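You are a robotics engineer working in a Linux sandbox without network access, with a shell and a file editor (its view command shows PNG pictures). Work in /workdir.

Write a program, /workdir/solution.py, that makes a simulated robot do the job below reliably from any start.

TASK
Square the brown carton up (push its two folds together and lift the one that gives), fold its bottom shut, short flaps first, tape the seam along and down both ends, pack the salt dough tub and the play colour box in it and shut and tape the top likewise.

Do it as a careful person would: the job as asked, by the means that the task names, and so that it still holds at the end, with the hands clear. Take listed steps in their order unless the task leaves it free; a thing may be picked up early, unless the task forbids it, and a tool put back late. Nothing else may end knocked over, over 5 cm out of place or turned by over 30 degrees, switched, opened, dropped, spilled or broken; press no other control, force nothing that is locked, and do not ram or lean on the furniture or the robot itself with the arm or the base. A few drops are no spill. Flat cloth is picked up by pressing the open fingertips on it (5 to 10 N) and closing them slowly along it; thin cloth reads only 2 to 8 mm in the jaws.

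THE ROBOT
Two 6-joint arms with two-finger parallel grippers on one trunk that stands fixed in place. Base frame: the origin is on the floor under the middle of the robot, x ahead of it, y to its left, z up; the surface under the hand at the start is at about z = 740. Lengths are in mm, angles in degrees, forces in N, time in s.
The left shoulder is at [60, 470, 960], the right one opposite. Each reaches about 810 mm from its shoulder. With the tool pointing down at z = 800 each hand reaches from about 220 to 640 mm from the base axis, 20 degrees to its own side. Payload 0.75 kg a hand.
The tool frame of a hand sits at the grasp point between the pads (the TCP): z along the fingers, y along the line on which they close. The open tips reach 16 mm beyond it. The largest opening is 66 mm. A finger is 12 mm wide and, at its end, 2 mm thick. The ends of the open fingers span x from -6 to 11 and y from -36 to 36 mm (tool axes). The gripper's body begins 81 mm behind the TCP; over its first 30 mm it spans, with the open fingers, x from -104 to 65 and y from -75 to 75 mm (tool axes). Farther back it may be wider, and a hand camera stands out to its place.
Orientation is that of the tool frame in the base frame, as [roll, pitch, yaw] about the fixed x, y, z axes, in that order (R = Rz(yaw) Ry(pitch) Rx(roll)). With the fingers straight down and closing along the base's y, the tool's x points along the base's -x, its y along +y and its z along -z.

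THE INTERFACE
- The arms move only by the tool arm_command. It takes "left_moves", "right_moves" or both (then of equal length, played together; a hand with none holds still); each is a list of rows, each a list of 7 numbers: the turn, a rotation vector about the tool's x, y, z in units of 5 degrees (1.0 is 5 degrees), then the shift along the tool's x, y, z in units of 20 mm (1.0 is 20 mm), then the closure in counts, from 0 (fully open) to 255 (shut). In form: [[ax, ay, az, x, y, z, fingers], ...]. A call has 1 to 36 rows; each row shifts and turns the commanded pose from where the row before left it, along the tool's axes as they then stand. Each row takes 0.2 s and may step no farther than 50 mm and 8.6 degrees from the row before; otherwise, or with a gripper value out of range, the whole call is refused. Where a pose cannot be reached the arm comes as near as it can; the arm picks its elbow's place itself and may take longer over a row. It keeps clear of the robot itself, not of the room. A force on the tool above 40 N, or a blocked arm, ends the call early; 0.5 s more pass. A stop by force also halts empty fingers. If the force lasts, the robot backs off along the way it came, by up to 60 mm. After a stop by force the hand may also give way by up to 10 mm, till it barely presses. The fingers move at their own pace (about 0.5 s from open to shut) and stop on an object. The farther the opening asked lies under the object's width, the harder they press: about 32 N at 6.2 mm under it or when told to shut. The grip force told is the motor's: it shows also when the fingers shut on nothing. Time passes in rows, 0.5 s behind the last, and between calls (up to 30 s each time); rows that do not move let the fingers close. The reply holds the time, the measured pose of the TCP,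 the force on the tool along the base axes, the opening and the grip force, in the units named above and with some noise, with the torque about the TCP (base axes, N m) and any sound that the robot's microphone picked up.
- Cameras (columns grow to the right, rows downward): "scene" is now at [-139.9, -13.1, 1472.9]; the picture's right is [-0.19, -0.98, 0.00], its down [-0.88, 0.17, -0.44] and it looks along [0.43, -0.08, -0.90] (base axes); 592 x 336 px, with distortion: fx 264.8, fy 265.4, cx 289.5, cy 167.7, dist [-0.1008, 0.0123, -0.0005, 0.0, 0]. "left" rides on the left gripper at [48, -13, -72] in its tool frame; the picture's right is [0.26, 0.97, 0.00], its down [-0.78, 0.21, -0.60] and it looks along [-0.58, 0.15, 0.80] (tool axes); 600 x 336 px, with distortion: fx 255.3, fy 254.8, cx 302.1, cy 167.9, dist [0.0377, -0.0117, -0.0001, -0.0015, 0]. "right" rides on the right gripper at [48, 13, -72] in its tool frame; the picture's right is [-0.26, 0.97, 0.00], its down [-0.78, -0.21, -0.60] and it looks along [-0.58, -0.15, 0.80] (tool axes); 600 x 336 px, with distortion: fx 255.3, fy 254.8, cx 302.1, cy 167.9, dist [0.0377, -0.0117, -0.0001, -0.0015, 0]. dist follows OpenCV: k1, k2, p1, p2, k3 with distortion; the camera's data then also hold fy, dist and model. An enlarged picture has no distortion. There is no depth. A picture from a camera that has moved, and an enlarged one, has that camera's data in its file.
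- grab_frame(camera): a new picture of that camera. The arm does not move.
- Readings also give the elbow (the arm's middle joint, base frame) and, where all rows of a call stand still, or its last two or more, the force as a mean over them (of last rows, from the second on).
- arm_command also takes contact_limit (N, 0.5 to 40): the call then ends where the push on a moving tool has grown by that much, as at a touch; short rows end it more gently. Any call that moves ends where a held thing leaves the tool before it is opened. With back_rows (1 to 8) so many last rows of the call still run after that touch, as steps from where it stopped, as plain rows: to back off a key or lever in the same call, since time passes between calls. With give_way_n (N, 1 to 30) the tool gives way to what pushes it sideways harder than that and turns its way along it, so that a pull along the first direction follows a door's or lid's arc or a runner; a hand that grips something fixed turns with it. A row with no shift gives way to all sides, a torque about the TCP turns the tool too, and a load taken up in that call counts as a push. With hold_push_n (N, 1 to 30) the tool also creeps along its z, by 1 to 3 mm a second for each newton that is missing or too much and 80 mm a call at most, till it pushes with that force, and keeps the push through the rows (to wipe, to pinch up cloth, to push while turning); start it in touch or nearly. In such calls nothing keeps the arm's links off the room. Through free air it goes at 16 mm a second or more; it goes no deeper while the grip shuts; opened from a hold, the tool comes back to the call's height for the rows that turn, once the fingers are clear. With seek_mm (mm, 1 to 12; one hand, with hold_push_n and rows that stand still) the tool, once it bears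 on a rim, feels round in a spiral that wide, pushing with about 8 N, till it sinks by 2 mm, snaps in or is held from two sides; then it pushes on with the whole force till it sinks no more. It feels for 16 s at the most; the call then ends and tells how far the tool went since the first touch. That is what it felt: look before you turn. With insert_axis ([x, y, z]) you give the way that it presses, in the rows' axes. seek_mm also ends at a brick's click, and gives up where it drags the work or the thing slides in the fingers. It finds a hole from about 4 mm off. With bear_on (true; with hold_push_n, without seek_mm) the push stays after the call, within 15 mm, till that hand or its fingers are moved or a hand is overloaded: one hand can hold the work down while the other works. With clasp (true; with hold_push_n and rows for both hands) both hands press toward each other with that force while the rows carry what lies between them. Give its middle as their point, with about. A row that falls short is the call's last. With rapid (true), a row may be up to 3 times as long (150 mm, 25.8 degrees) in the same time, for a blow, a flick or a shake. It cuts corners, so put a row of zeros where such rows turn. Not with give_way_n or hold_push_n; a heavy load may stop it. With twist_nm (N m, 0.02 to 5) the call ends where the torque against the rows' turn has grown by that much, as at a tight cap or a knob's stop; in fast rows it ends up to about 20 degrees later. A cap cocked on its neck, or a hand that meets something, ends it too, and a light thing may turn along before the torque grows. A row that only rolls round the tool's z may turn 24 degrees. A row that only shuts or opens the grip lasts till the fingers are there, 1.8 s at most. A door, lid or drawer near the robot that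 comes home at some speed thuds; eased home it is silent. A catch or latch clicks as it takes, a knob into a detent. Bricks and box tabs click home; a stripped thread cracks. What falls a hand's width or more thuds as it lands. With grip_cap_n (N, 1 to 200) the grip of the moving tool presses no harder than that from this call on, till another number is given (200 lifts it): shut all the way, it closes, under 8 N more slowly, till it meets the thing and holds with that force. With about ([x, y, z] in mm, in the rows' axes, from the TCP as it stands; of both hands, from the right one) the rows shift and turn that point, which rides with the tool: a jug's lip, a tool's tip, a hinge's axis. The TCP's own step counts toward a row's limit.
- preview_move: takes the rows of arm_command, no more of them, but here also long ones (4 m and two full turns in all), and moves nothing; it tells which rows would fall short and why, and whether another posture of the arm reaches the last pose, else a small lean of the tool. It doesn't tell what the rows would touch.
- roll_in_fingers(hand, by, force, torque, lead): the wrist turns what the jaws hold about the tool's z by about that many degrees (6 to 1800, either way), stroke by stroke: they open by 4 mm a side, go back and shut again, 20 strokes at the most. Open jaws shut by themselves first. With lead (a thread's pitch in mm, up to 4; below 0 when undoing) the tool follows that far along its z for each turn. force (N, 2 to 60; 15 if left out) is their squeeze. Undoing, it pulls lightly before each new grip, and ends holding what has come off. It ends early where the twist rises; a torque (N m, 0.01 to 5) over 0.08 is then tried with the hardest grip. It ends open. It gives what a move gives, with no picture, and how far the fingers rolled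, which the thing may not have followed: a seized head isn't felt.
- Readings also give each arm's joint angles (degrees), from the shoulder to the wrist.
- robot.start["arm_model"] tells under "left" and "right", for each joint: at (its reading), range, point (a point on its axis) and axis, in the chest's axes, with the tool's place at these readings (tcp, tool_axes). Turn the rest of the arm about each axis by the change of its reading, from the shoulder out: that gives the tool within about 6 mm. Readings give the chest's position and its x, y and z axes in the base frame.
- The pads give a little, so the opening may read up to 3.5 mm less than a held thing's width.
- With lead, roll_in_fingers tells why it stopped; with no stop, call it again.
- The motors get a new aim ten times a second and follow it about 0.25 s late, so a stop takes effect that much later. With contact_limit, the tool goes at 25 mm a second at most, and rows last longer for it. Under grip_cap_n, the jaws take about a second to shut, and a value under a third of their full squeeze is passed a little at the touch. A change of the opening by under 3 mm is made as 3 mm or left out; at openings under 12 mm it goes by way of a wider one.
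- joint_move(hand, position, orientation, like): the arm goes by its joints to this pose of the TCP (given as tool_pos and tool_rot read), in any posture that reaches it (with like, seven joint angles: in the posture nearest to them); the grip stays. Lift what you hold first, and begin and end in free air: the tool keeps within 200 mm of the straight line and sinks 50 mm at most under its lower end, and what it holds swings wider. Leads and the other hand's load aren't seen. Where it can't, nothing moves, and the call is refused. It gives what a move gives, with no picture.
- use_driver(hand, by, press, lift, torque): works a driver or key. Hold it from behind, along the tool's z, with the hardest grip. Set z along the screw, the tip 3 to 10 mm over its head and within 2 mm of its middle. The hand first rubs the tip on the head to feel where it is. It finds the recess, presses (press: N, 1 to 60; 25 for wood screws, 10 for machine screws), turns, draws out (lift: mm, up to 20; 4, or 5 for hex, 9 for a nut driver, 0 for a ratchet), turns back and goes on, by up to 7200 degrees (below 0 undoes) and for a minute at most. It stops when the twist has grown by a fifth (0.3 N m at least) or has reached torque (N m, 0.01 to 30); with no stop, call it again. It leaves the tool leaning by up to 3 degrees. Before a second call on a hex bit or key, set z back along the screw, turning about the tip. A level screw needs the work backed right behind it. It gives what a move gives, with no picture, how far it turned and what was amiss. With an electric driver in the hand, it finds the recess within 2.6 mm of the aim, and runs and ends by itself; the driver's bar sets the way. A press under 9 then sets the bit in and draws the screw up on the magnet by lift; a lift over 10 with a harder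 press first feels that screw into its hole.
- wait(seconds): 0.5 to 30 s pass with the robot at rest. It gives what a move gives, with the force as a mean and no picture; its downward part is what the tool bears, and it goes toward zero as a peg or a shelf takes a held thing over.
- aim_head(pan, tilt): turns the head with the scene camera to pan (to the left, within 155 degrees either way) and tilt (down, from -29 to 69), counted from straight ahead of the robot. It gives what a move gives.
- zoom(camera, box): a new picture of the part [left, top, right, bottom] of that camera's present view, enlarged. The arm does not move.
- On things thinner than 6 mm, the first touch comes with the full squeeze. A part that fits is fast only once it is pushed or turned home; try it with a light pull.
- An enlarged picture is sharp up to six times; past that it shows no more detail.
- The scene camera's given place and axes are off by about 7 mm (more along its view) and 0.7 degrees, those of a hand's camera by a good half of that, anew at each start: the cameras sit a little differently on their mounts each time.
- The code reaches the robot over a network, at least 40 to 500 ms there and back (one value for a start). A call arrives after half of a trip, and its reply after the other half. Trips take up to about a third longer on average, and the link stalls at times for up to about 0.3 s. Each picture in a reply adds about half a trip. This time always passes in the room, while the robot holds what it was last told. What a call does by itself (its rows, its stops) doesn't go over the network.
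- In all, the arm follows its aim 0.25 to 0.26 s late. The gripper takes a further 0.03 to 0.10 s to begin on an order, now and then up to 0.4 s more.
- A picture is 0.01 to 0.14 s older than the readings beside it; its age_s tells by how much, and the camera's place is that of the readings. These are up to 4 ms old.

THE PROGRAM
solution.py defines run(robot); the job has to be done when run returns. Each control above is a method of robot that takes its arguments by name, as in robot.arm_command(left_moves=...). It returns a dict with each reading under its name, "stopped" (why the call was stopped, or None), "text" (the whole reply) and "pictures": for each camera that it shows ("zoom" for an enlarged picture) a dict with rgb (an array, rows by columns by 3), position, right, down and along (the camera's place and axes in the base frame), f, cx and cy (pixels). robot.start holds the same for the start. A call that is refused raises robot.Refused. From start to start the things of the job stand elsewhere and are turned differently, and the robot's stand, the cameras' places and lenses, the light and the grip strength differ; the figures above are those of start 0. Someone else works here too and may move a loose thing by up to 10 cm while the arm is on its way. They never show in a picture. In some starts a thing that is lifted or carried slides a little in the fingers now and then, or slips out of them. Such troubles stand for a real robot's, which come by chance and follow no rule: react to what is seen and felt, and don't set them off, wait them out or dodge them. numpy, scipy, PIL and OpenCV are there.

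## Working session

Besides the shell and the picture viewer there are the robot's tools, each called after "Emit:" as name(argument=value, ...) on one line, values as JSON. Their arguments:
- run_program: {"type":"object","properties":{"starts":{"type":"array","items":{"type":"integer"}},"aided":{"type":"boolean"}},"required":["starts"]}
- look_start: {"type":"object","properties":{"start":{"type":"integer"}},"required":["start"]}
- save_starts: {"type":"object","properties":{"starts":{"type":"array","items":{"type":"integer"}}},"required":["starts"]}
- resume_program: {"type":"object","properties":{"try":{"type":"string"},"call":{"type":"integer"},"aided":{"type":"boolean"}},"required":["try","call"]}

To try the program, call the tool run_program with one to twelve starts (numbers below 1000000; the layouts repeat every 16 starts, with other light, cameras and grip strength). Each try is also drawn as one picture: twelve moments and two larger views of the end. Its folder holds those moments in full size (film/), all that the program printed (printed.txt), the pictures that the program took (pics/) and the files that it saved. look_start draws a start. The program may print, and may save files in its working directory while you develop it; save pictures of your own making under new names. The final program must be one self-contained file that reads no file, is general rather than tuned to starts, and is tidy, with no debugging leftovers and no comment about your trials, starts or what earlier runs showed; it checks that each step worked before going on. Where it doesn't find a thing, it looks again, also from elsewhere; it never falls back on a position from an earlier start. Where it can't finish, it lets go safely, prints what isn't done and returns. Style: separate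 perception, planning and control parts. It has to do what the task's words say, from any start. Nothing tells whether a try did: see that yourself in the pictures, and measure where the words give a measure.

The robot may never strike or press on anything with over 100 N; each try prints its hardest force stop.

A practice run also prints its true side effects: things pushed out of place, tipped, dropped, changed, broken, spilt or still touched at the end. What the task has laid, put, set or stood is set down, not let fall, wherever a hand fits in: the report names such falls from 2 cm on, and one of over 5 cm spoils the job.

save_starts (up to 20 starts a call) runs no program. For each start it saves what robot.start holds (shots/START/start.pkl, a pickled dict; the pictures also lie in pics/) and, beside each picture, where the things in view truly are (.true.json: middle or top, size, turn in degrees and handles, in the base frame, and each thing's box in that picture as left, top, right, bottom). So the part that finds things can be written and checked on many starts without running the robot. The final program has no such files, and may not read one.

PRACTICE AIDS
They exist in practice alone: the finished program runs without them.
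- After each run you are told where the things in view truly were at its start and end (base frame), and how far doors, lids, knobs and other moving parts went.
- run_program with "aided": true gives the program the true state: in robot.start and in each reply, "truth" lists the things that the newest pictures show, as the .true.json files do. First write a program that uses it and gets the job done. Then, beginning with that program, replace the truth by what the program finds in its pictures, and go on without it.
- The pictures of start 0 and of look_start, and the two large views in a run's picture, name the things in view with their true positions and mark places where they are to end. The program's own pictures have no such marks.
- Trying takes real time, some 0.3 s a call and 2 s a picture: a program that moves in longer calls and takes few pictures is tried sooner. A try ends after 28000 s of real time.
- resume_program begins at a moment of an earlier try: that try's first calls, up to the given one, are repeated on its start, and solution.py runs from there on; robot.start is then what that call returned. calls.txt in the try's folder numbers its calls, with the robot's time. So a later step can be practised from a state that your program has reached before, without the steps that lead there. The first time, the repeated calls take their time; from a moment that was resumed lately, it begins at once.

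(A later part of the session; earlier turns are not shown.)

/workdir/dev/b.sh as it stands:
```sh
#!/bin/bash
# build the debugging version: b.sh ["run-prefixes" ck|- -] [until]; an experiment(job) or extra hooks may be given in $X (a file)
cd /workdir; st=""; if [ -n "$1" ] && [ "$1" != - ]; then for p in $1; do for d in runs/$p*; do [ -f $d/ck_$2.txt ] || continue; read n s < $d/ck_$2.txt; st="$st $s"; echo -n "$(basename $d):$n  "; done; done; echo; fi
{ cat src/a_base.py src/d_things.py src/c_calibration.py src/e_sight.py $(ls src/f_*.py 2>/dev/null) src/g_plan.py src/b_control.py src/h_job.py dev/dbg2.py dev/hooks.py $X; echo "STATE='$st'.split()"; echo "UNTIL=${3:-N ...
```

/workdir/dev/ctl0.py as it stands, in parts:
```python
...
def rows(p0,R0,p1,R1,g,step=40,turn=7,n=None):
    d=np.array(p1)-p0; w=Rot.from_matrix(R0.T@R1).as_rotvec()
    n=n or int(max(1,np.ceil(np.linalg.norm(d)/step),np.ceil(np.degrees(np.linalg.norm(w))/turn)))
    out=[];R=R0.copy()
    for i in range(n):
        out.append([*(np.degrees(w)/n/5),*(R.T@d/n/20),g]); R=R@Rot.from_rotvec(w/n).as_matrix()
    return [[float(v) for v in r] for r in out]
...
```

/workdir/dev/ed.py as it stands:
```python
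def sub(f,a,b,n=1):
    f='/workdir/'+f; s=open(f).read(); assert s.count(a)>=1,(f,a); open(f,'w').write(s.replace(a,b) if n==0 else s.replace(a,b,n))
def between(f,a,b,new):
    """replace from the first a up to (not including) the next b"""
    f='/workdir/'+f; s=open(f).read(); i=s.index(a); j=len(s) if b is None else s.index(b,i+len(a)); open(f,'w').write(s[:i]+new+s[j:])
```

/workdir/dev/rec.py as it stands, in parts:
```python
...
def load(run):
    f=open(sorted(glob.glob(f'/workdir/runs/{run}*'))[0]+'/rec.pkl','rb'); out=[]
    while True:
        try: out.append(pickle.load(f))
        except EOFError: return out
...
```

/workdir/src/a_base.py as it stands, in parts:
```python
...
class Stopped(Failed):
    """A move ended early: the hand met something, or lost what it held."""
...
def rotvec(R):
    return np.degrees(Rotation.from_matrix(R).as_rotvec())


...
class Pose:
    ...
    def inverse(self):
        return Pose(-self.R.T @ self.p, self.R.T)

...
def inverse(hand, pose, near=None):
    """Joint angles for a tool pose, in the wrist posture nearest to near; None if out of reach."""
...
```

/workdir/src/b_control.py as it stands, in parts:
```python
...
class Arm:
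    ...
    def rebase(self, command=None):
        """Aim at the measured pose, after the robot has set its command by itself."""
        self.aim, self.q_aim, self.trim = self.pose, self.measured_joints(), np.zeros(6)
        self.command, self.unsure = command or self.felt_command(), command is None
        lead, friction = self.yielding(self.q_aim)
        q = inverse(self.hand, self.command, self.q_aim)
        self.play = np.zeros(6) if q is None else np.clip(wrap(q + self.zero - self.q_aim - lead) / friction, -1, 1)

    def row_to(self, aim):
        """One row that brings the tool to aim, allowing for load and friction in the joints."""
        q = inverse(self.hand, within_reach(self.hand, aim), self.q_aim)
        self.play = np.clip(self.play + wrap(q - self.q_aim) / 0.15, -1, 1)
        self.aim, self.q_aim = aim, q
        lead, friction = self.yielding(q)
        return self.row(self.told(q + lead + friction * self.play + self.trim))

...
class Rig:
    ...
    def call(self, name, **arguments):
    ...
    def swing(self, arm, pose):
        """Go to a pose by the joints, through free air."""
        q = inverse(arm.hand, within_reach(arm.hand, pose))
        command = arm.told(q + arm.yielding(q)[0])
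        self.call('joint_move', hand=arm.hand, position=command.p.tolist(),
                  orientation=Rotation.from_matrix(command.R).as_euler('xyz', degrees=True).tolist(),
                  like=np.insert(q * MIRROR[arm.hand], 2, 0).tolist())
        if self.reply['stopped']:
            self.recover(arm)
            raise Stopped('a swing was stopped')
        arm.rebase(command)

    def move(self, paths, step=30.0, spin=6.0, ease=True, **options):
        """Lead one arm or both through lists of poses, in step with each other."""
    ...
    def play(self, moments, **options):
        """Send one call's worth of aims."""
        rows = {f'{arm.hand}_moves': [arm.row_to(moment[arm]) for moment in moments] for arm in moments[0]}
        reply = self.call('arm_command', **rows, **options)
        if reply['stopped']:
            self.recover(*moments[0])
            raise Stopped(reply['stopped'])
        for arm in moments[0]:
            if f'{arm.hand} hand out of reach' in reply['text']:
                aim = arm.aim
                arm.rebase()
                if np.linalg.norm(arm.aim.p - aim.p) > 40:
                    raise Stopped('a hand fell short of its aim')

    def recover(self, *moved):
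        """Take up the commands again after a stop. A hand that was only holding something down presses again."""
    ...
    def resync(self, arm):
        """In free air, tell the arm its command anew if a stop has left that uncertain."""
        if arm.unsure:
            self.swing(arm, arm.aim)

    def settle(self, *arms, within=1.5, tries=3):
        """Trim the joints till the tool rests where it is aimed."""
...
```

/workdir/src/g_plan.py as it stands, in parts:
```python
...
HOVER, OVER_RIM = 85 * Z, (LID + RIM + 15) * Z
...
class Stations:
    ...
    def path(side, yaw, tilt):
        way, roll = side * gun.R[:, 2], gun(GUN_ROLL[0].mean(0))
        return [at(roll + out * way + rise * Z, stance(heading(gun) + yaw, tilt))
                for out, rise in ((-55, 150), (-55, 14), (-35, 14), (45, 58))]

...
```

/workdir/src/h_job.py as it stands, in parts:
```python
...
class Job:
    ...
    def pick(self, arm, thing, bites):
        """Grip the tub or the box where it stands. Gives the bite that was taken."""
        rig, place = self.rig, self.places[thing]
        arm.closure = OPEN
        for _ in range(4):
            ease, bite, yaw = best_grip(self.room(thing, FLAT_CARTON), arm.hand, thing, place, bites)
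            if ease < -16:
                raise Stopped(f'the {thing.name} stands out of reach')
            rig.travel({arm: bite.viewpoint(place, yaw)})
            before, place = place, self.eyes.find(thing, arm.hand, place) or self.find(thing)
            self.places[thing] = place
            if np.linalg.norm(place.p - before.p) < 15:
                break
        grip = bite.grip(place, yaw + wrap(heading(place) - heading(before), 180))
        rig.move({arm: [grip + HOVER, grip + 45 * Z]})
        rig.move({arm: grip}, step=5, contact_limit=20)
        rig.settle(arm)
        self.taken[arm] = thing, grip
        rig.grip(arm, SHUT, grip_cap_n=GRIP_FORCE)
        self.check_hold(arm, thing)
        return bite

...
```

```bash
cd /workdir && cat src/a_base.py; cat dev/dbg2.py
```

```text
"""Square up a flat carton, shut and tape its bottom, pack it, shut and tape its top.

The parts, in order: geometry and the models of the arms and the things; perception (cameras, outlines, Eyes);
planning (free space, stations, grips and routes); control (Arm, Rig); and the job's steps with their checks (Job).
Lengths are in mm, angles in degrees, forces in N.
"""
from copy import copy
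from itertools import combinations, product

import cv2
import numpy as np
from scipy.optimize import least_squares, minimize
from scipy.sparse import coo_matrix
from scipy.sparse.csgraph import connected_components
from scipy.spatial.transform import Rotation

# ======================================================================== geometry

X, Y, Z = np.eye(3)
HANDS = ('left', 'right')
SIDE = {'left': 1, 'right': -1}


class Failed(Exception):
    """A step did not work and cannot be made good."""


class Stopped(Failed):
    """A move ended early: the hand met something, or lost what it held."""


def vec(*values):
    return np.array(values, float)


def unit(v):
    v = np.asarray(v, float)
    return v / np.linalg.norm(v)


def sind(a):
    return np.sin(np.radians(a))


def cosd(a):
    return np.cos(np.radians(a))


def wrap(angle, period=360.0):
    return (angle + period / 2) % period - period / 2


def turn(rotvec):
    """Rotation matrix of a rotation vector given in degrees."""
    return Rotation.from_rotvec(np.radians(np.asarray(rotvec, float))).as_matrix()


def rotvec(R):
    return np.degrees(Rotation.from_matrix(R).as_rotvec())


def frame(z, y):
    """Orientation whose z axis is z and whose y axis is as near to y as can be."""
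    z = unit(z)
    y = unit(np.asarray(y, float) - z * np.dot(y, z))
    return np.column_stack([np.cross(y, z), y, z])


class Pose:
    """A rigid placement: position p in mm and orientation R."""

    def __init__(self, p=(0, 0, 0), R=np.eye(3)):
        self.p, self.R = np.array(p, float), np.array(R, float)

    def __call__(self, *local):
        return self.p + self.R @ np.ravel(local)

    def __mul__(self, other):
        return Pose(self(other.p), self.R @ other.R)

    def __add__(self, shift):
        return Pose(self.p + np.asarray(shift, float), self.R)

    def __sub__(self, shift):
        return self + -np.asarray(shift, float)

    def inverse(self):
        return Pose(-self.R.T @ self.p, self.R.T)

    def turned(self, rotation, centre):
        R = turn(rotation)
        return Pose(centre + R @ (self.p - centre), R @ self.R)

    def toward(self, other, share):
        return Pose(self.p + (other.p - self.p) * share,
                    self.R @ turn(rotvec(self.R.T @ other.R) * share))


DOWN = frame(-Z, Y)
# Points of the tool: midway between the fingertips, and the open hand's outer and inner fingertip.
TIP, OUTER, INNER = vec(0, 0, 16), vec(0, -33, 16), vec(8, 33, 16)


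def at(point, R, local=TIP):
    """The tool pose that puts a point of the tool at a point of the room."""
    return Pose(np.asarray(point, float) - R @ np.asarray(local, float), R)


# ======================================================================== arm model

SHOULDER = {'left': vec(60, 470, 960), 'right': vec(60, -470, 960)}
UPPER_ARM, FOREARM, HAND, ELBOW_BEND = 305.9, 300.0, 199.7, 11.23
MIRROR = {'left': vec(-1, 1, 1, -1, 1, -1), 'right': np.ones(6)}
JOINT_LOW = vec(-175, -104, 2, -175, -105, -175)
JOINT_HIGH = vec(175, 70, 178, 175, 126, 175)
# How the soft joints give: their stiffness in N m a degree, their play by friction, and their sag by weight.
STIFFNESS = vec(85, 300, 250, 200, 200, 15) * np.pi / 180
PLAY_FIXED, PLAY_PER_LEVER = vec(0.32, 0.19, 0.55, 0.2, 0.15, 0.36), vec(0, 1.55, 0, 0, 0, 0)
SAG_PER_LEVER = vec(0, 3.05, 2.0, 4.8, 2.0, 0)
MASS_SHARES = np.array([[0, 0.35, 0, 0, 0, 0], [0, 0.25, 0.5, 0, 0, 0], [0, 0.4, 0.5, 1, 1, 0]])


def about_z(a):
    c, s = cosd(a), sind(a)
    return np.array([[c, -s, 0], [s, c, 0], [0, 0, 1]])


def about_y(a):
    c, s = cosd(a), sind(a)
    return np.array([[c, 0, s], [0, 1, 0], [-s, 0, c]])


def forward(hand, q):
    """Tool pose, joint axes and a point on each axis at the joint angles q."""
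    waist = about_z(q[0])
    upper = waist @ about_y(q[1])
    fore = upper @ about_y(q[2])
    rolled = fore @ about_z(q[3])
    pitched = rolled @ about_y(q[4])
    tool = pitched @ about_z(q[5])
    base = SHOULDER[hand]
    elbow = base + upper @ vec(sind(ELBOW_BEND), 0, cosd(ELBOW_BEND)) * UPPER_ARM
    wrist = elbow + fore[:, 2] * FOREARM
    axes = np.array([Z, waist[:, 1], waist[:, 1], fore[:, 2], rolled[:, 1], tool[:, 2]])
    return Pose(wrist + tool[:, 2] * HAND, tool), axes, np.array([base, base, elbow, wrist, wrist, wrist])


def inverse(hand, pose, near=None):
    """Joint angles for a tool pose, in the wrist posture nearest to near; None if out of reach."""
    w = pose.p - pose.R[:, 2] * HAND - SHOULDER[hand]
    cos_elbow = (w @ w - UPPER_ARM ** 2 - FOREARM ** 2) / (2 * UPPER_ARM * FOREARM)
    if abs(cos_elbow) > 1:
        return None
    elbow = np.degrees(np.arccos(cos_elbow))
    waist = np.degrees(np.arctan2(w[1], w[0]))
    shoulder = np.degrees(np.arctan2(np.hypot(w[0], w[1]), w[2])
                          - np.arctan2(FOREARM * sind(elbow), UPPER_ARM + FOREARM * cosd(elbow))) - ELBOW_BEND
    M = (about_z(waist) @ about_y(shoulder + elbow + ELBOW_BEND)).T @ pose.R
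    roll, pitch, spin = np.degrees([np.arctan2(M[1, 2], M[0, 2]), np.arccos(np.clip(M[2, 2], -1, 1)),
                                    np.arctan2(M[2, 1], -M[2, 0])])
    q = vec(waist, shoulder, elbow + ELBOW_BEND, roll, pitch, spin)
    if near is None:
        return q
    flipped = vec(*q[:3], wrap(roll + 180), -pitch, wrap(spin + 180))
    return min((q, flipped), key=lambda c: np.abs(wrap(c - near)).sum())


def within_reach(hand, pose):
    """The pose itself or, if the arm is too short for it, the nearest one that it reaches."""
    wrist = pose.p - pose.R[:, 2] * HAND - SHOULDER[hand]
    return pose - unit(wrist) * max(0, np.linalg.norm(wrist) - UPPER_ARM - FOREARM + 2.5)


def joint_margin(hand, pose, near=None):
    """Degrees left to the nearest joint limit or to the stretched elbow; below zero if out of reach."""
    q = inverse(hand, pose, near)
    if q is None:
        return -99.0
    return min((q - JOINT_LOW).min(), (JOINT_HIGH - q).min(), q[2] - ELBOW_BEND - 8)


def yielding(hand, q, push, twist=np.zeros(3)):
    """How far each joint trails its command: by load, when the tool exerts push and twist (N m), and by friction."""
    pose, axes, points = forward(hand, q)
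    moment = lambda place, force: np.einsum('ij,ij->i', axes, np.cross((place - points) / 1000, force))
    masses = points[2], points[3], points[3] + pose.R[:, 2] * 100
    lever = sum(share * moment(place, -Z) for share, place in zip(MASS_SHARES, masses))
    by_load = (moment(pose.p, push) + axes @ twist) / STIFFNESS - SAG_PER_LEVER * lever
    return by_load, PLAY_FIXED + PLAY_PER_LEVER * np.abs(lever)


# ---- debugging layer (development only)
import pickle as _pk, base64 as _b64, zlib as _zl, time as _time, traceback as _tb, sys as _sys
np.set_printoptions(precision=1,suppress=True,linewidth=200)
LOG=open('log.txt','w'); REC=open('rec.pkl','wb'); TRUTH={}; D=dict(calls=0,clock=0,n=0,job=None)
def log(*a): print(*a,file=LOG,flush=True)
_call=Rig.call
def _logged(self,name,**kw):
    D['calls']+=1
    r=_call(self,name,**kw); D['clock']=r.get('clock',D['clock'])
    for t in r.get('truth') or []: TRUTH[t['name']]=t
    _pk.dump(dict(n=D['calls'],name=name,where=_where(),stack=_stack(),t=D['clock'],stopped=r.get('stopped'),heard=r['text'].partition('heard:')[2].partition('\n')[0][:30],
        arms={h:dict(p=a.pose.p,R=a.pose.R,ap=a.aim.p,aR=a.aim.R,F=a.force,push=a.push,op=a.opening,q=a.q,qa=a.q_aim,qm=a.measured_joints(),qc=inverse(h,a.command,a.q_aim),zero=a.zero,T=np.array(self.readings[h+'_wrist_torque'])) for h,a in self.arms.items()},
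        truth={t['name']:{k:t[k] for k in('centre','yaw','tilt','now','handles') if k in t} for t in r.get('truth') or [] if any(w in t['name'] for w in('brown carton','gun','tub','colour box'))},
        carton=D['job'] and D['job'].carton and (D['job'].carton.p,D['job'].carton.R),hold=D['job'] and D['job'].hold and (D['job'].hold.p,D['job'].hold.R)),REC); REC.flush()
    tch=r.get('stopped') and "row's line" in r['stopped'] and any(_sys._getframe(k).f_code.co_name=='touch' for k in range(2,7))
    notes=[l[:130] for l in r['text'].split('\n') if l and not l.startswith(('left_','right_','clock','chest','head','right joints','left joints','stops so far')) and name not in('zoom','grab_frame') and not tch]
    if notes: log('   !',D['calls'],_where(),*notes)
    return r
Rig.call=_logged
def _where():
    f=_sys._getframe(1)
    while f and not(isinstance(f.f_locals.get('self'),Job) and not f.f_code.co_name.startswith(('_','<'))): f=f.f_back
    return f and f'{f.f_code.co_name}:{f.f_lineno}'
def _stack():
    f=_sys._getframe(1); s=[]
    while f:
        if isinstance(f.f_locals.get('self'),Job) and not f.f_code.co_name.startswith(('_','<','g')) or f.f_code.co_name.startswith('grip_gun'): s.append(f'{f.f_code.co_name}:{f.f_lineno}')
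        f=f.f_back
    return s
def show(arm,tag='',F=None,t=TIP):
    F=F or Pose()
    log(f"{D['calls']} {tag} {arm.hand[0]}",F.inverse()(arm.point(t)),'err',F.R.T@(arm.point(t)-arm.aim(t)),'F',F.R.T@arm.force,'op',arm.opening)
def carton(tag=''):
    c=TRUTH.get('brown carton')
    log('   T',tag,c and (c['centre'],c['yaw'],c['tilt']),' '.join(''.join(w[0] for w in n.split()[2:])+'=%.0f'%t['now'] for n,t in sorted(TRUTH.items()) if 'now' in t and 'carton' in n and abs(t['now'])>.6 and 'back wall' not in n and 'right wall' not in n))
def draw(v,solids,img=None,col=(0,255,0)):
    img=v.rgb[:,:,::-1].copy() if img is None else img
    for s in solids: cv2.polylines(img,[cv2.convexHull((np.clip(v.project(s),-3e3,3e3)*16).round().astype(np.int32))],True,col,1,cv2.LINE_AA,4)
    return img
def keep(name,img):
    cv2.imwrite(f"{D['calls']:04d}_{name}.png",img)
def peek(name,P,r=170):
    """a debugging picture round a point"""
    v=D['job'].eyes.zoom([block(np.array(P)-r*.7,np.array(P)+r*.7)],0); keep(name,v.rgb[:,:,::-1]); carton(name); return v
def wrap_fn(name,after):
    f=globals()[name]
    def g(*a,**k):
        r=f(*a,**k); after(r,*a,**k); return r
    globals()[name]=g
def _located(r,thing,view,table,near=None):
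    if r[0] is None: return log('   locate',thing.name,'none')
    if near is None and view.pose.p[2]>1400: return
    t=TRUTH.get('red tape gun' if thing is GUN else thing.name); e=''
    if t: e=vec(*(r[0].p[:2]-t['centre'][:2]),wrap(heading(r[0])-t['yaw']-90*(thing is FLAT_CARTON),thing.symmetry or 1e-3))
    log(f"   {D['calls']} see {thing.name.split()[-1]} {'S' if view.pose.p[2]>1400 else 'H'}",vec(*r[0].p[:2],heading(r[0])),'' if r[1] else 'NO','err',e)
    keep(thing.name.split()[-1],draw(view,placed(r[0],thing.marks)))
wrap_fn('locate',_located)
def _pack(o,memo):
    if isinstance(o,Thing): return ('@thing',[k for k,v in globals().items() if v is o][0])
    if type(o).__name__ in globals() and type(o) is globals()[type(o).__name__] and hasattr(o,'__dict__') and type(o).__module__==Job.__module__:
        if id(o) in memo: return ('@ref',id(o))
        memo.add(id(o)); return ('@obj',type(o).__name__,id(o),{k:_pack(v,memo) for k,v in o.__dict__.items() if k not in('robot','reply','readings')})
    if isinstance(o,dict): return ('@dict',[(_pack(k,memo),_pack(v,memo)) for k,v in o.items()])
    if isinstance(o,(list,tuple)): return ('@seq',isinstance(o,list),[_pack(v,memo) for v in o])
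    return ('@raw',o)
def _unpack(p,memo):
    if p[0]=='@thing': return globals()[p[1]]
    if p[0]=='@ref': return memo[p[1]]
    if p[0]=='@obj':
        o=memo[p[2]]=object.__new__(globals()[p[1]])
        for k,v in p[3].items(): setattr(o,k,_unpack(v,memo))
        return o
    if p[0]=='@dict': return {_unpack(k,memo):_unpack(v,memo) for k,v in p[1]}
    if p[0]=='@seq': r=[_unpack(v,memo) for v in p[2]]; return r if p[1] else tuple(r)
    return p[1]
def checkpoint(name,index):
    D['job'].rig.call('wait',seconds=.5); D['job'].stamp=D['clock']
    open(f'ck_{name}.txt','w').write(f"{D['calls']} "+_b64.b64encode(_zl.compress(_pk.dumps((_pack(D['job'],set()),index,D['calls'],TRUTH)))).decode())
    log(f"== ck {name} call {D['calls']} t={D['clock']:.0f}")
def run(robot):
    index=0
    if STATE:
        S=[_pk.loads(_zl.decompress(_b64.b64decode(s))) for s in STATE]
        p,index,D['calls'],T=min(S,key=lambda s:abs(s[0][3].get('stamp',(0,0))[1]-robot.start.get('clock',0))); TRUTH.update(T)
        job=_unpack(p,{}); job.rig.robot=robot; job.rig.reply=job.rig.readings=robot.start
    else: job=Job(robot)
    D['job']=job
    for t in robot.start.get('truth') or []: TRUTH[t['name']]=t
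    try:
        if 'experiment' in globals(): experiment(job)
        else:
            for i,(name,step) in list(enumerate(job.steps()))[index:UNTIL]:
                step(); checkpoint(str(i+1),i+1)
        log('DONE',D['clock'])
    except Exception as e:
        log('CRASH',repr(e)[:300],[(f.name,f.lineno) for f in _tb.extract_tb(e.__traceback__) if f.filename.endswith('solution.py')][1:])
        try: keep('crash',job.eyes.view('scene').rgb[:,:,::-1]); carton('crash')
        except Exception: pass
```

```bash
cd /workdir && python3 dev/rec.py 153_start307 1 470 lrwo | grep -E "rest:1587|swing|survey|find_gun|attempt:19|STOP" | cut -c1-170; grep -n "!" runs/153_start307/log.txt | grep -v "heard: \(rip\|snap\)" | cut -c1-250
```

```text
52 survey:1557 B466,-113,742,13 L290,563,1069 e0,0,1 F2,1,0 o66 R280,-577,1065 e0,-1,3 F1,0,-1 o66
53 survey:1557 B466,-113,742,13 L290,563,1069 e0,0,1 F2,1,0 o66 R280,-577,1065 e0,-1,3 F1,0,-1 o66
54 survey:1557 B466,-113,742,13 L290,563,1069 e0,0,1 F2,1,0 o66 R280,-577,1065 e0,-1,3 F1,0,-1 o66
55 survey:1558 B466,-113,742,13 L290,563,1069 e0,0,1 F2,1,0 o66 R280,-577,1065 e0,-1,3 F1,0,-1 o66
56 survey:1561 B466,-113,742,13 L332,340,995 e42,-222,-74 F1,0,3 o66 R280,-577,1065 e0,-1,3 F2,0,-1 o66
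57 survey:1561 B466,-113,742,13 L331,340,994 e0,0,0 F0,0,3 o66 R332,-401,994 e52,175,-67 F1,0,4 o66
70 set_down:1630 B466,-113,742,13 L349,242,783 e-1,2,-11 F-1,1,0 o53 R330,-401,992 e-2,0,-2 F-4,-1,-2 o66 STOP
73 rest:1587 B466,-113,742,13 L329,336,989 e-1,-4,-1 F1,-1,-4 o65 R331,-401,993 e-2,0,-2 F-2,-1,-1 o66
88 set_down:1630 B466,-113,742,13 L461,234,770 e1,4,-9 F1,0,-1 o44 R331,-400,993 e-1,1,-2 F-1,-1,0 o66 STOP
91 rest:1587 B466,-113,742,13 L331,340,988 e1,0,-2 F6,-4,2 o66 R331,-400,993 e-1,1,-2 F-2,-1,0 o66
98 attempt:1685 B467,-114,742,13 L449,-69,750 e0,-3,-14 F2,-2,-1 o66 R505,-299,766 e0,1,2 F2,1,0 o66 STOP
99 attempt:1685 B466,-114,742,13 L449,-69,751 e0,0,0 F0,0,0 o65 R508,-297,749 e3,2,-15 F0,0,0 o65 STOP
107 rest:1587 B411,-75,742,0 L329,343,988 e-1,3,-2 F4,-2,0 o66 R331,-400,986 e1,0,-4 F6,2,0 o66
116 lift_fold:1705 B411,-75,742,0 L406,38,737 e0,-1,-25 F-3,3,1 o0 R406,-297,765 e-2,2,-2 F-1,-1,0 o66 STOP
117 lift_fold:1705 B411,-75,742,0 L406,38,737 e0,0,0 F0,0,0 o0 R407,-296,745 e-1,2,-22 F-2,-1,0 o66 STOP
151 rest:1587 B411,-67,742,1 L331,342,989 e1,2,-1 F6,-2,1 o0 R331,-400,986 e1,0,-4 F6,3,2 o66
166 rest:1587 B347,-107,859,135 L330,340,991 e0,-1,2 F0,0,0 o0 R331,-401,989 e1,-1,-1 F7,3,2 o27
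193 rest:1587 B337,-115,859,137 L330,340,991 e0,-2,2 F0,0,0 o0 R329,-401,990 e-1,-1,0 F6,3,2 o40
213 attempt:1965 B332,-113,859,141 L330,-28,906 e-2,-2,1 F-3,8,3 o66 R394,-152,1011 e-1,1,4 F1,-1,-4 o0
240 rest:1587 B333,-116,859,141 L280,-78,910 e-12,-6,0 F-4,3,20 o65 R331,-400,989 e1,0,-1 F-6,-1,-3 o0
254 take_gun:2047 B334,-116,859,141 L281,-78,914 e-11,-6,3 F0,3,4 o66 R475,-464,896 e3,-1,2 F5,1,0 o0 STOP
261 rest:1587 B333,-116,859,141 L281,-80,916 e-12,-8,6 F-1,0,4 o66 R327,-400,990 e-3,0,0 F6,0,2 o14
333 rest:1587 B329,-116,859,141 L333,330,997 e3,-10,7 F7,-3,1 o0 R162,29,1131 e2,0,2 F-1,3,-7 o22
343 rest:1587 B284,-172,859,141 L331,332,997 e1,-8,7 F2,-1,-1 o0 R327,-399,990 e-3,1,0 F4,0,0 o49
353 rest:1587 B329,-116,859,141 L332,328,1000 e2,-12,10 F-2,-2,-4 o66 R328,-401,990 e-2,-1,0 F6,2,3 o65
379 rest:1587 B329,-90,859,93 L331,327,997 e1,-13,7 F6,-4,1 o66 R329,-401,991 e-1,-1,1 F0,0,-5 o65
406 rest:1587 B352,-91,859,93 L332,328,996 e2,-12,6 F6,-3,0 o66 R329,-402,991 e-1,-2,1 F-1,0,-5 o65
434 rest:1587 B337,-93,798,95 t93 L332,328,996 e2,-12,6 F6,-2,2 o13 R330,-401,990 e0,-1,0 F8,2,2 o14
455 rest:1587 B343,27,797,86 t93 L333,330,994 e3,-10,4 F6,-4,2 o40 R328,-401,989 e-2,-1,-1 F2,1,0 o14
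469 rest:1587 B343,27,797,86 t93 L332,327,995 e2,-13,5 F-6,2,-3 o66 R329,-401,990 e-1,-1,0 F1,-1,4 o14
32:   ! 254 take_gun:2047 stopped in row 1 (right hand): the held thing left the tool; the commanded pose is now the measured one
```

```bash
cd /workdir && python3 dev/rec.py 153_start307 240 274 lrwo | cut -c1-170; python3 - <<'E'
import sys; sys.path.insert(0,'dev')
from rec import *
for r in load('153_start307'):
    if r['n'] in (253,254,255,256,257,258,262,265,266,267,332,333,334):
        m=r['arms']['left']; print(r['n'],r['name'],r['stack'][:2],*[k+str(np.round(m[k],1)) for k in ('qa','qm','qc','push')], r['stopped'])
E
```

```text
240 rest:1587 B333,-116,859,141 L280,-78,910 e-12,-6,0 F-4,3,20 o65 R331,-400,989 e1,0,-1 F-6,-1,-3 o0
241  B333,-116,859,141 L280,-78,910 e-12,-6,0 F-4,4,20 o65 R331,-401,989 e1,-1,-1 F-6,-1,-4 o0
242 attempt:2207 B333,-116,859,141 L280,-78,910 e-12,-6,0 F-4,4,20 o65 R331,-401,989 e1,-1,-1 F-6,-1,-4 o0
243 attempt:2207 B333,-116,859,141 L280,-78,910 e-12,-6,0 F-4,4,20 o65 R331,-401,989 e1,-1,-1 F-6,-1,-4 o0
244 find:1569 B333,-116,859,141 L280,-78,910 e-12,-6,0 F-4,4,20 o65 R331,-401,989 e1,-1,-1 F-6,-1,-4 o0
245 grip_gun:2024 B334,-115,859,141 L281,-78,910 e-11,-6,0 F-5,2,21 o65 R404,-455,847 e1,-2,-2 F-7,0,0 o50
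246 grip_gun:2025 B334,-115,859,141 L281,-78,910 e-11,-6,0 F-5,2,21 o65 R404,-455,847 e1,-2,-2 F-7,0,0 o50
247 grip_gun:2030 B334,-115,859,141 L281,-78,910 e-11,-6,-1 F-5,2,21 o65 R403,-455,793 e0,-3,-1 F2,1,3 o50
248 grip_gun:2031 B334,-115,859,141 L281,-78,910 e-11,-6,-1 F-4,2,21 o65 R403,-456,763 e0,-3,-1 F2,0,4 o50
249 grip_gun:2032 B334,-115,859,141 L281,-78,910 e-11,-6,-1 F-4,3,20 o65 R403,-450,765 e0,3,1 F-1,-1,-6 o50
250 grip_gun:2032 B334,-115,859,141 L281,-78,910 e-11,-6,-1 F-4,3,21 o65 R404,-452,765 e1,0,1 F8,1,-4 o50
251 grip_gun:2034 B334,-115,859,141 L281,-78,910 e-11,-6,-1 F-4,2,21 o65 R403,-454,764 e0,-1,0 F6,1,1 o21
252 take_gun:2043 B334,-115,859,141 L281,-78,910 e-11,-6,-1 F-4,2,22 o65 R403,-454,764 e0,-1,0 F7,1,1 o22
253 take_gun:2045 B334,-115,859,141 L281,-78,910 e-11,-6,0 F-4,2,21 o65 R473,-463,894 e1,0,0 F-10,1,-3 o27
254 take_gun:2047 B334,-116,859,141 L281,-78,914 e-11,-6,3 F0,3,4 o66 R475,-464,896 e3,-1,2 F5,1,0 o0 STOP
255 show_gun:2056 B334,-116,859,141 L281,-79,915 e-11,-7,4 F-1,2,4 o66 R399,-419,954 e-1,1,4 F8,1,0 o0
256 show_gun:2057 B333,-116,859,141 L281,-79,916 e-11,-7,5 F0,1,4 o66 R397,-418,954 e-3,2,4 F6,1,1 o0
257 persist:1498 B333,-116,859,141 L281,-79,916 e-11,-7,5 F0,1,4 o66 R397,-418,954 e-3,2,4 F6,1,1 o0
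258 let_go:1624 B333,-116,859,141 L281,-79,916 e-11,-7,5 F-1,2,4 o66 R398,-419,953 e-2,1,3 F9,0,1 o14
259 back_off:1524 B333,-116,859,141 L281,-79,916 e-12,-7,5 F-1,1,4 o66 R397,-418,980 e-3,2,0 F-1,0,-5 o14
260 rest:1586 B333,-116,859,141 L281,-79,916 e-12,-7,5 F-1,1,4 o66 R397,-418,980 e-3,2,0 F0,1,-4 o14
261 rest:1587 B333,-116,859,141 L281,-80,916 e-12,-8,6 F-1,0,4 o66 R327,-400,990 e-3,0,0 F6,0,2 o14
262 attempt:2003 B333,-116,859,141 L281,-80,917 e-12,-8,6 F-1,1,4 o66 R282,-573,1064 e-48,-173,74 F1,2,-5 o14
263 attempt:2004 B333,-117,859,141 L281,-80,917 e-12,-8,6 F-1,1,4 o66 R282,-573,1064 e0,0,0 F1,2,-5 o14
264 attempt:2004 B333,-117,859,141 L281,-80,917 e-12,-8,6 F-1,1,4 o66 R282,-573,1064 e0,0,0 F1,2,-5 o14
265 attempt:2008 B333,-117,859,141 L281,-80,917 e-12,-8,6 F-1,1,4 o66 R332,-400,994 e51,172,-70 F2,-1,4 o14
266 find:1569 B333,-117,859,141 L281,-80,917 e-12,-8,6 F-1,1,4 o66 R332,-400,994 e0,0,0 F2,-1,4 o14
267 attempt:2207 B333,-117,859,141 L281,-80,917 e-12,-8,6 F-1,1,4 o66 R332,-400,994 e0,0,0 F2,-1,4 o14
268 attempt:2207 B333,-117,859,141 L281,-80,917 e-12,-8,6 F-1,1,4 o66 R332,-400,994 e0,0,0 F2,-1,4 o14
269 find:1569 B333,-117,859,141 L281,-80,917 e-12,-8,6 F-1,1,4 o66 R332,-400,994 e0,0,0 F2,-1,4 o14
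270 grip_gun:2024 B333,-117,859,141 L281,-80,918 e-12,-8,7 F0,1,4 o66 R406,-495,849 e3,-1,0 F-5,1,0 o50
271 grip_gun:2025 B333,-117,859,141 L281,-80,918 e-12,-8,7 F0,1,4 o66 R406,-495,849 e3,-1,0 F-5,1,0 o50
272 grip_gun:2030 B333,-117,859,141 L280,-80,918 e-12,-8,7 F0,0,4 o66 R403,-496,794 e0,-2,0 F2,1,3 o50
273 grip_gun:2031 B333,-117,859,141 L280,-80,918 e-12,-8,7 F-1,1,4 o66 R402,-497,762 e-1,-2,-2 F0,-1,3 o50
274 grip_gun:2032 B333,-117,859,141 L280,-80,918 e-12,-8,7 F0,0,4 o66 R403,-493,764 e0,2,0 F5,-2,-4 o50
253 arm_command ['take_gun:2045', 'attempt:2208'] qa[-72.3  31.6  75.3  20.3  48.7 -41.5] qm[-73.4  31.6  75.3  20.2  48.3 -41.6] qc[-74.2  33.2  76.5  26.3  49.1 -41.1] push[ -0.  -0. -20.] None
254 arm_command ['take_gun:2047', 'attempt:2208'] qa[-72.3  31.6  75.3  20.3  48.7 -41.5] qm[-73.5  31.3  75.3  20.3  48.4 -41.6] qc[-74.2  33.2  76.5  26.3  49.1 -41.1] push[ -0.  -0. -20.] stopped in row 1 (right hand): the held thing left the tool; the commanded pose is now the measured one
255 arm_command ['show_gun:2056', 'take_gun:2048'] qa[-72.3  31.6  75.3  20.3  48.7 -41.5] qm[-73.5  31.3  75.2  20.3  48.4 -41.6] qc[-74.2  33.2  76.5  26.3  49.1 -41.1] push[ -0.  -0. -20.] None
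256 arm_command ['show_gun:2057', 'take_gun:2048'] qa[-72.3  31.6  75.3  20.3  48.7 -41.5] qm[-73.6  31.3  75.   20.4  48.5 -41.7] qc[-74.2  33.2  76.5  26.3  49.1 -41.1] push[ -0.  -0. -20.] None
257 grab_frame ['persist:1498', 'ready_gun:2211'] qa[-72.3  31.6  75.3  20.3  48.7 -41.5] qm[-73.6  31.3  75.   20.4  48.5 -41.7] qc[-74.2  33.2  76.5  26.3  49.1 -41.1] push[ -0.  -0. -20.] None
258 arm_command ['let_go:1624', 'back_off:1523'] qa[-72.3  31.6  75.3  20.3  48.7 -41.5] qm[-73.6  31.3  75.   20.4  48.5 -41.7] qc[-74.2  33.2  76.5  26.3  49.1 -41.1] push[ -0.  -0. -20.] None
262 joint_move ['attempt:2003', 'persist:1500'] qa[-72.3  31.6  75.3  20.3  48.7 -41.5] qm[-73.6  31.2  75.   20.3  48.4 -41.6] qc[-74.2  33.2  76.5  26.3  49.1 -41.1] push[ -0.  -0. -20.] None
265 joint_move ['attempt:2008', 'persist:1500'] qa[-72.3  31.6  75.3  20.3  48.7 -41.5] qm[-73.6  31.2  75.   20.3  48.5 -41.6] qc[-74.2  33.2  76.5  26.3  49.1 -41.1] push[ -0.  -0. -20.] None
266 zoom ['find:1569', 'find_gun:2017'] qa[-72.3  31.6  75.3  20.3  48.7 -41.5] qm[-73.6  31.2  75.   20.3  48.5 -41.6] qc[-74.2  33.2  76.5  26.3  49.1 -41.1] push[ -0.  -0. -20.] None
267 zoom ['attempt:2207', 'persist:1500'] qa[-72.3  31.6  75.3  20.3  48.7 -41.5] qm[-73.6  31.2  75.   20.3  48.5 -41.6] qc[-74.2  33.2  76.5  26.3  49.1 -41.1] push[ -0.  -0. -20.] None
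332 arm_command ['rest:1586', 'lay_tape:2197'] qa[-35.   24.4  78.6 -46.7  63.4 -77. ] qm[-35.1  22.2  78.1 -50.6  64.3 -75. ] qc[-36.9  22.   78.8 -41.1  63.5 -76. ] push[0. 0. 0.] None
333 arm_command ['rest:1587', 'lay_tape:2197'] qa[-25.7 -10.2 111.7   0.   78.4 -25.7] qm[-24.4 -11.9 112.3  -4.   75.8 -22.1] qc[-27.6 -11.7 111.9   6.3  78.5 -24.7] push[0. 0. 0.] None
334 arm_command ['show_gun:2060', 'return_gun:2068'] qa[-25.7 -10.2 111.7   0.   78.4 -25.7] qm[-24.3 -12.1 112.5  -3.8  75.8 -22. ] qc[-27.6 -11.7 111.9   6.3  78.5 -24.7] push[0. 0. 0.] None
```

```bash
cd /workdir && python3 - <<'E'
import sys,glob,os,collections; sys.path.insert(0,'dev')
from rec import *
C=collections.Counter(); errs=[]
for d in sorted(glob.glob('runs/1[3-5][0-9]_*')):
    if not os.path.exists(d+'/rec.pkl'): continue
    R=load(os.path.basename(d))
    for i,r in enumerate(R):
        if r['stopped']: C[(r['where'] or '').split(':')[0], r['name'], r['stopped'].split(':',1)[-1][:50].translate(str.maketrans('','','0123456789.')), r['stopped'][-40:].translate(str.maketrans('','','0123456789.'))]+=1
        if r['where'] and r['where'].startswith('rest') and r['name']=='arm_command':
            for h in('left','right'):
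                m=r['arms'][h]
                if np.linalg.norm(m['ap']-np.array([330,340 if h=='left' else -400,1006]))<3:
                    errs.append((np.linalg.norm(m['p']-m['ap']),np.degrees(np.linalg.norm(Rotation.from_matrix(m['R'].T@m['aR']).as_rotvec())),os.path.basename(d),r['n'],h,i+1<len(R) and R[i+1]['name']=='joint_move' or i+2<len(R) and R[i+2]['name']=='joint_move'))
for k,v in sorted(C.items()): print(v,k)
E=np.array([e[:2] for e in errs if not e[5]]); print(len(E),np.percentile(E,[50,90,99,100],axis=0))
seen=set()
for e in sorted(errs,key=lambda e:-e[1]):
    if not e[5] and (e[2],e[4]) not in seen and len(seen)<12: seen.add((e[2],e[4])); print(e)
E
```

```text
148 ('attempt', 'arm_command', ' the force on the tool changed by as much as was a', "row's line, as far along as the tool got")
1 ('attempt', 'arm_command', ' the held thing left the tool; the commanded pose ', 'e commanded pose is now the measured one')
1 ('back_off', 'arm_command', ' the force on the tool changed by as much as was a', "row's line, as far along as the tool got")
1 ('fetch_gun', 'arm_command', ' the force on the tool passed its limit at  N (t', 'e commanded pose is now the measured one')
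2 ('fetch_gun', 'arm_command', ' the held thing left the tool; the commanded pose ', 'e commanded pose is now the measured one')
1 ('fold_long_flaps', 'arm_command', ' the force on the tool passed its limit at  N (t', 'e commanded pose is now the measured one')
193 ('lift_fold', 'arm_command', ' the force on the tool changed by as much as was a', "row's line, as far along as the tool got")
4 ('lift_fold', 'arm_command', ' the force on the tool passed its limit at  N (t', 'e commanded pose is now the measured one')
3 ('return_gun', 'arm_command', ' the held thing left the tool; the commanded pose ', 'e commanded pose is now the measured one')
256 ('set_down', 'arm_command', ' the force on the tool changed by as much as was a', "row's line, as far along as the tool got")
3 ('show_gun', 'arm_command', ' the held thing left the tool; the commanded pose ', 'e commanded pose is now the measured one')
1 ('stow', 'arm_command', ' the held thing left the tool; the commanded pose ', 'e commanded pose is now the measured one')
6 ('take_gun', 'arm_command', ' the held thing left the tool; the commanded pose ', 'e commanded pose is now the measured one')
5 ('topple_gun', 'arm_command', ' the force on the tool changed by as much as was a', "row's line, as far along as the tool got")
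2266 [[ 2.26477207  0.31807906]
 [ 3.94731214  0.6269133 ]
 [ 5.80734907  1.10201355]
 [14.43623602  6.24669723]]
(np.float64(14.436236022630874), np.float64(6.2466972332285176), '153_start307', 353, 'left', False)
(np.float64(11.962659137761277), np.float64(3.214332939225923), '140_start73', 399, 'left', False)
(np.float64(2.7165060020935705), np.float64(1.340779338810626), '149_start235', 473, 'right', False)
(np.float64(5.386311227504106), np.float64(1.2293683066149086), '148_start209', 468, 'right', False)
(np.float64(1.8532475558036698), np.float64(1.1816184551475624), '142_start106', 470, 'right', False)
(np.float64(3.4871146769991594), np.float64(1.1176418597097668), '140_start26', 544, 'right', False)
(np.float64(2.372565790009889), np.float64(1.1032366325112217), '138_start14', 494, 'right', False)
(np.float64(4.9006800256504315), np.float64(1.0915259403532196), '140_start73', 477, 'right', False)
(np.float64(5.802265836812702), np.float64(1.0884089174123144), '138_start15', 476, 'right', False)
(np.float64(2.5188501595215262), np.float64(1.0462713604668321), '142_start107', 468, 'right', False)
(np.float64(2.1821676147269677), np.float64(1.0344021534672807), '150_start245', 683, 'right', False)
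(np.float64(3.9976385509784502), np.float64(1.0161430079161062), '148_start211', 535, 'right', False)
```

```bash
cd /workdir && grep -H "passed its limit" runs/1[3-5][0-9]_*/log.txt | cut -c1-200; grep -n "def \|self.call\|rig.call" src/b_control.py | head -60; grep -n "rig.call" src/h_job.py src/e_sight.py; cat dev/ed.py | head -20; cat dev/final.sh dev/sum.sh
```

```text
runs/135_start13/log.txt:   ! 307 fetch_gun:1915 stopped in row 23 (right hand): the force on the tool passed its limit at 46 N (the readings are from after the stop); the command
runs/135_start13/log.txt:   308 BACK OFF ('fetch_gun:1915', ('stopped in row 23 (right hand): the force on the tool passed its limit at 46 N (the readi
runs/135_start13/log.txt:   318 BACK OFF ('fetch_gun:1915', ('stopped in row 23 (right hand): the force on the tool passed its limit at 46 N (the readi
runs/138_start12/log.txt:   ! 507 fold_long_flaps:1843 stopped in row 2 (right hand): the force on the tool passed its limit at 44 N (the readings are from after the stop); the commande
runs/138_start12/log.txt:   507 BACK OFF ('fold_long_flaps:1843', ('stopped in row 2 (right hand): the force on the tool passed its limit at 44 N (the 
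runs/138_start12/log.txt:   513 BACK OFF ('fold_long_flaps:1843', ('stopped in row 2 (right hand): the force on the tool passed its limit at 44 N (the 
runs/141_start29/log.txt:   ! 146 lift_fold:1678 stopped in row 4 (left hand): the force on the tool passed its limit at 40 N (the readings are from after the stop); the commanded
runs/141_start29/log.txt:   146 BACK OFF ('lift_fold:1678', ('stopped in row 4 (left hand): the force on the tool passed its limit at 40 N (the reading
runs/143_start121/log.txt:   ! 346 lift_fold:1713 stopped in row 1 (left hand): the force on the tool passed its limit at 46 N (the readings are from after the stop); the commanded
runs/143_start121/log.txt:   346 BACK OFF ('lift_fold:1713', ('stopped in row 1 (left hand): the force on the tool passed its limit at 46 N (the reading
runs/143_start121/log.txt:   ! 360 lift_fold:1713 stopped in row 1 (left hand): the force on the tool passed its limit at 40 N (the readings are from after the stop); the commanded
runs/143_start121/log.txt:   360 BACK OFF ('lift_fold:1713', ('stopped in row 1 (left hand): the force on the tool passed its limit at 40 N (the reading
runs/143_start121/log.txt:   ! 374 lift_fold:1713 stopped in row 1 (left hand): the force on the tool passed its limit at 40 N (the readings are from after the stop); the commanded
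9:def closure(opening):
16:    def __init__(self, weight=0.0, centre=(0, 0, 0), point=(0, 0, 0)):
19:    def wrench(self, R, push):
29:    def __init__(self, hand, reading):
35:    def read(self, reading):
42:    def told(self, q):
46:    def yielding(self, q):
49:    def felt_command(self):
54:    def measured_joints(self):
58:    def rebase(self, command=None):
66:    def row_to(self, aim):
74:    def row(self, command):
83:    def point(self, local=TIP):
90:    def __init__(self, robot):
97:    def call(self, name, **arguments):
106:    def set_zeros(self, calibration):
112:    def swing(self, arm, pose):
116:        self.call('joint_move', hand=arm.hand, position=command.p.tolist(),
124:    def move(self, paths, step=30.0, spin=6.0, ease=True, **options):
143:    def travel(self, goals, **options):
153:    def play(self, moments, **options):
156:        reply = self.call('arm_command', **rows, **options)
167:    def recover(self, *moved):
175:                self.call('arm_command', **{f'{arm.hand}_moves': [arm.row_to(aim) for _ in range(2)]})
177:    def resync(self, arm):
182:    def settle(self, *arms, within=1.5, tries=3):
196:    def grip(self, arm, closure, **options):
198:        self.call('arm_command', **{f'{arm.hand}_moves': [[0, 0, 0, 0, 0, 0, int(closure)]]}, **options)
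201:    def press(self, arm, push):
206:    def touch(self, arm, depth, force=3.5):
210:        reply = self.call('arm_command', **{f'{arm.hand}_moves': rows}, contact_limit=force + friction_to_come)
src/h_job.py:70:        rig.call('aim_head', pan=0, tilt=52)
src/h_job.py:294:        rig.call('wait', seconds=6)
src/h_job.py:392:            rig.call('wait', seconds=5)
src/h_job.py:422:        rig.call('wait', seconds=6)
src/e_sight.py:250:            picture = self.rig.call('grab_frame', camera=camera)['pictures'][camera]
src/e_sight.py:252:            picture = self.rig.call('zoom', camera=camera, box=[int(v) for v in box])['pictures']['zoom']
def sub(f,a,b,n=1):
    f='/workdir/'+f; s=open(f).read(); assert s.count(a)>=1,(f,a); open(f,'w').write(s.replace(a,b) if n==0 else s.replace(a,b,n))
def between(f,a,b,new):
    """replace from the first a up to (not including) the next b"""
    f='/workdir/'+f; s=open(f).read(); i=s.index(a); j=len(s) if b is None else s.index(b,i+len(a)); open(f,'w').write(s[:i]+new+s[j:])
#!/bin/bash
cd /workdir; cat src/a_base.py src/d_things.py src/c_calibration.py src/e_sight.py $(ls src/f_*.py 2>/dev/null) src/g_plan.py src/b_control.py src/h_job.py src/z_run.py > solution.py; python3 -m pyflakes solution.py; python3 -m py_compile solution.py; wc -l solution.py
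#!/bin/bash
# one line of events a try
cd /workdir; for d in runs/$1_*; do echo -n "$(basename $d | cut -c10-): "; grep -h "BACK OFF\|lay_tape\|taped\|lift_fold\|DONE\|FAIL\|topple\|fetch_gun\|inside\|Trace\|Error" $d/log.txt | cut -c1-130 | awk '{$1=$1};1' | sed -E 's/taped //; s/lay_tape ([A-Za-z]*).*/LT \1/; s/inside ([A-Za-z]*).*/in \1/; s/lift_fold/LF/; s/^[0-9]+ (seam|near|far|in) /\1 /' | tr '\n' ';' | cut -c1-1100; echo; done
```

```bash
cd /workdir && cp -r src bak/src_153 && python3 - <<'E'
import sys; sys.path.insert(0,'dev')
from ed import *
between('src/b_control.py','    def play(self, moments','    def recover(','''    def send(self, rows, **options):
        """Send each of some arms its rows, in one call."""
        return self.call('arm_command', **{f'{arm.hand}_moves': moves for arm, moves in rows.items()}, **options)

    def check(self, *moved):
        """If the last call was stopped, take up the commands again and pass the stop on."""
        stopped = self.reply['stopped']
        if stopped:
            self.recover(*moved)
            raise Stopped(stopped)

    def play(self, moments, **options):
        """Send one call's worth of aims."""
        reply = self.send({arm: [arm.row_to(moment[arm]) for moment in moments] for arm in moments[0]}, **options)
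        self.check(*moments[0])
        for arm in moments[0]:
            if f'{arm.hand} hand out of reach' in reply['text']:
                aim = arm.aim
                arm.rebase()
                if np.linalg.norm(arm.aim.p - aim.p) > 40:
                    raise Stopped('a hand fell short of its aim')

''')
sub('src/b_control.py','''        if self.reply['stopped']:
            self.recover(arm)
            raise Stopped('a swing was stopped')
''','''        self.check(arm)
''')
sub('src/b_control.py','''                self.call('arm_command', **{f'{arm.hand}_moves': [arm.row_to(aim) for _ in range(2)]})''','''                self.send({arm: [arm.row_to(aim) for _ in range(2)]})''')
sub('src/b_control.py','''        """In free air, tell the arm its command anew if a stop has left that uncertain."""
        if arm.unsure:
''','''        """In free air, tell the arm its command anew if a stop has left that uncertain or the tool is off its aim."""
        off = arm.aim.inverse() * arm.pose
        if arm.unsure or np.linalg.norm(off.p) > 7 or np.linalg.norm(rotvec(off.R)) > 1.5:
''')
sub('src/b_control.py','''        self.call('arm_command', **{f'{arm.hand}_moves': [[0, 0, 0, 0, 0, 0, int(closure)]]}, **options)
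        return arm.opening
''','''        self.send({arm: [[0, 0, 0, 0, 0, 0, int(closure)]]}, **options)
        self.check(arm)
''')
sub('src/b_control.py','''        reply = self.call('arm_command', **{f'{arm.hand}_moves': rows}, contact_limit=force + friction_to_come)
        stopped = reply['stopped']
''','''        stopped = self.send({arm: rows}, contact_limit=force + friction_to_come)['stopped']
''')
sub('src/b_control.py','''        else:
            arm.rebase()
        arm.unsure = True''','''        else:
            self.recover(arm)
        arm.unsure = True''')
sub('src/h_job.py','''        rig.move({arm: [grip + HOVER, grip + 45 * Z]})
        rig.move({arm: grip}, step=5''','''        rig.move({arm: [grip + HOVER, grip + 45 * Z]})
        rig.settle(arm, within=3)
        rig.move({arm: grip}, step=5''')
E
grep -n "rig.grip(" src/h_job.py | grep "=" | grep -v "grip_cap_n=" ; grep -n "= rig.grip\|= self.rig.grip\|if rig.grip\|if self.rig.grip" src/*.py; X="dev/x_full.py" dev/b.sh - -
```

```text
(no output)
```

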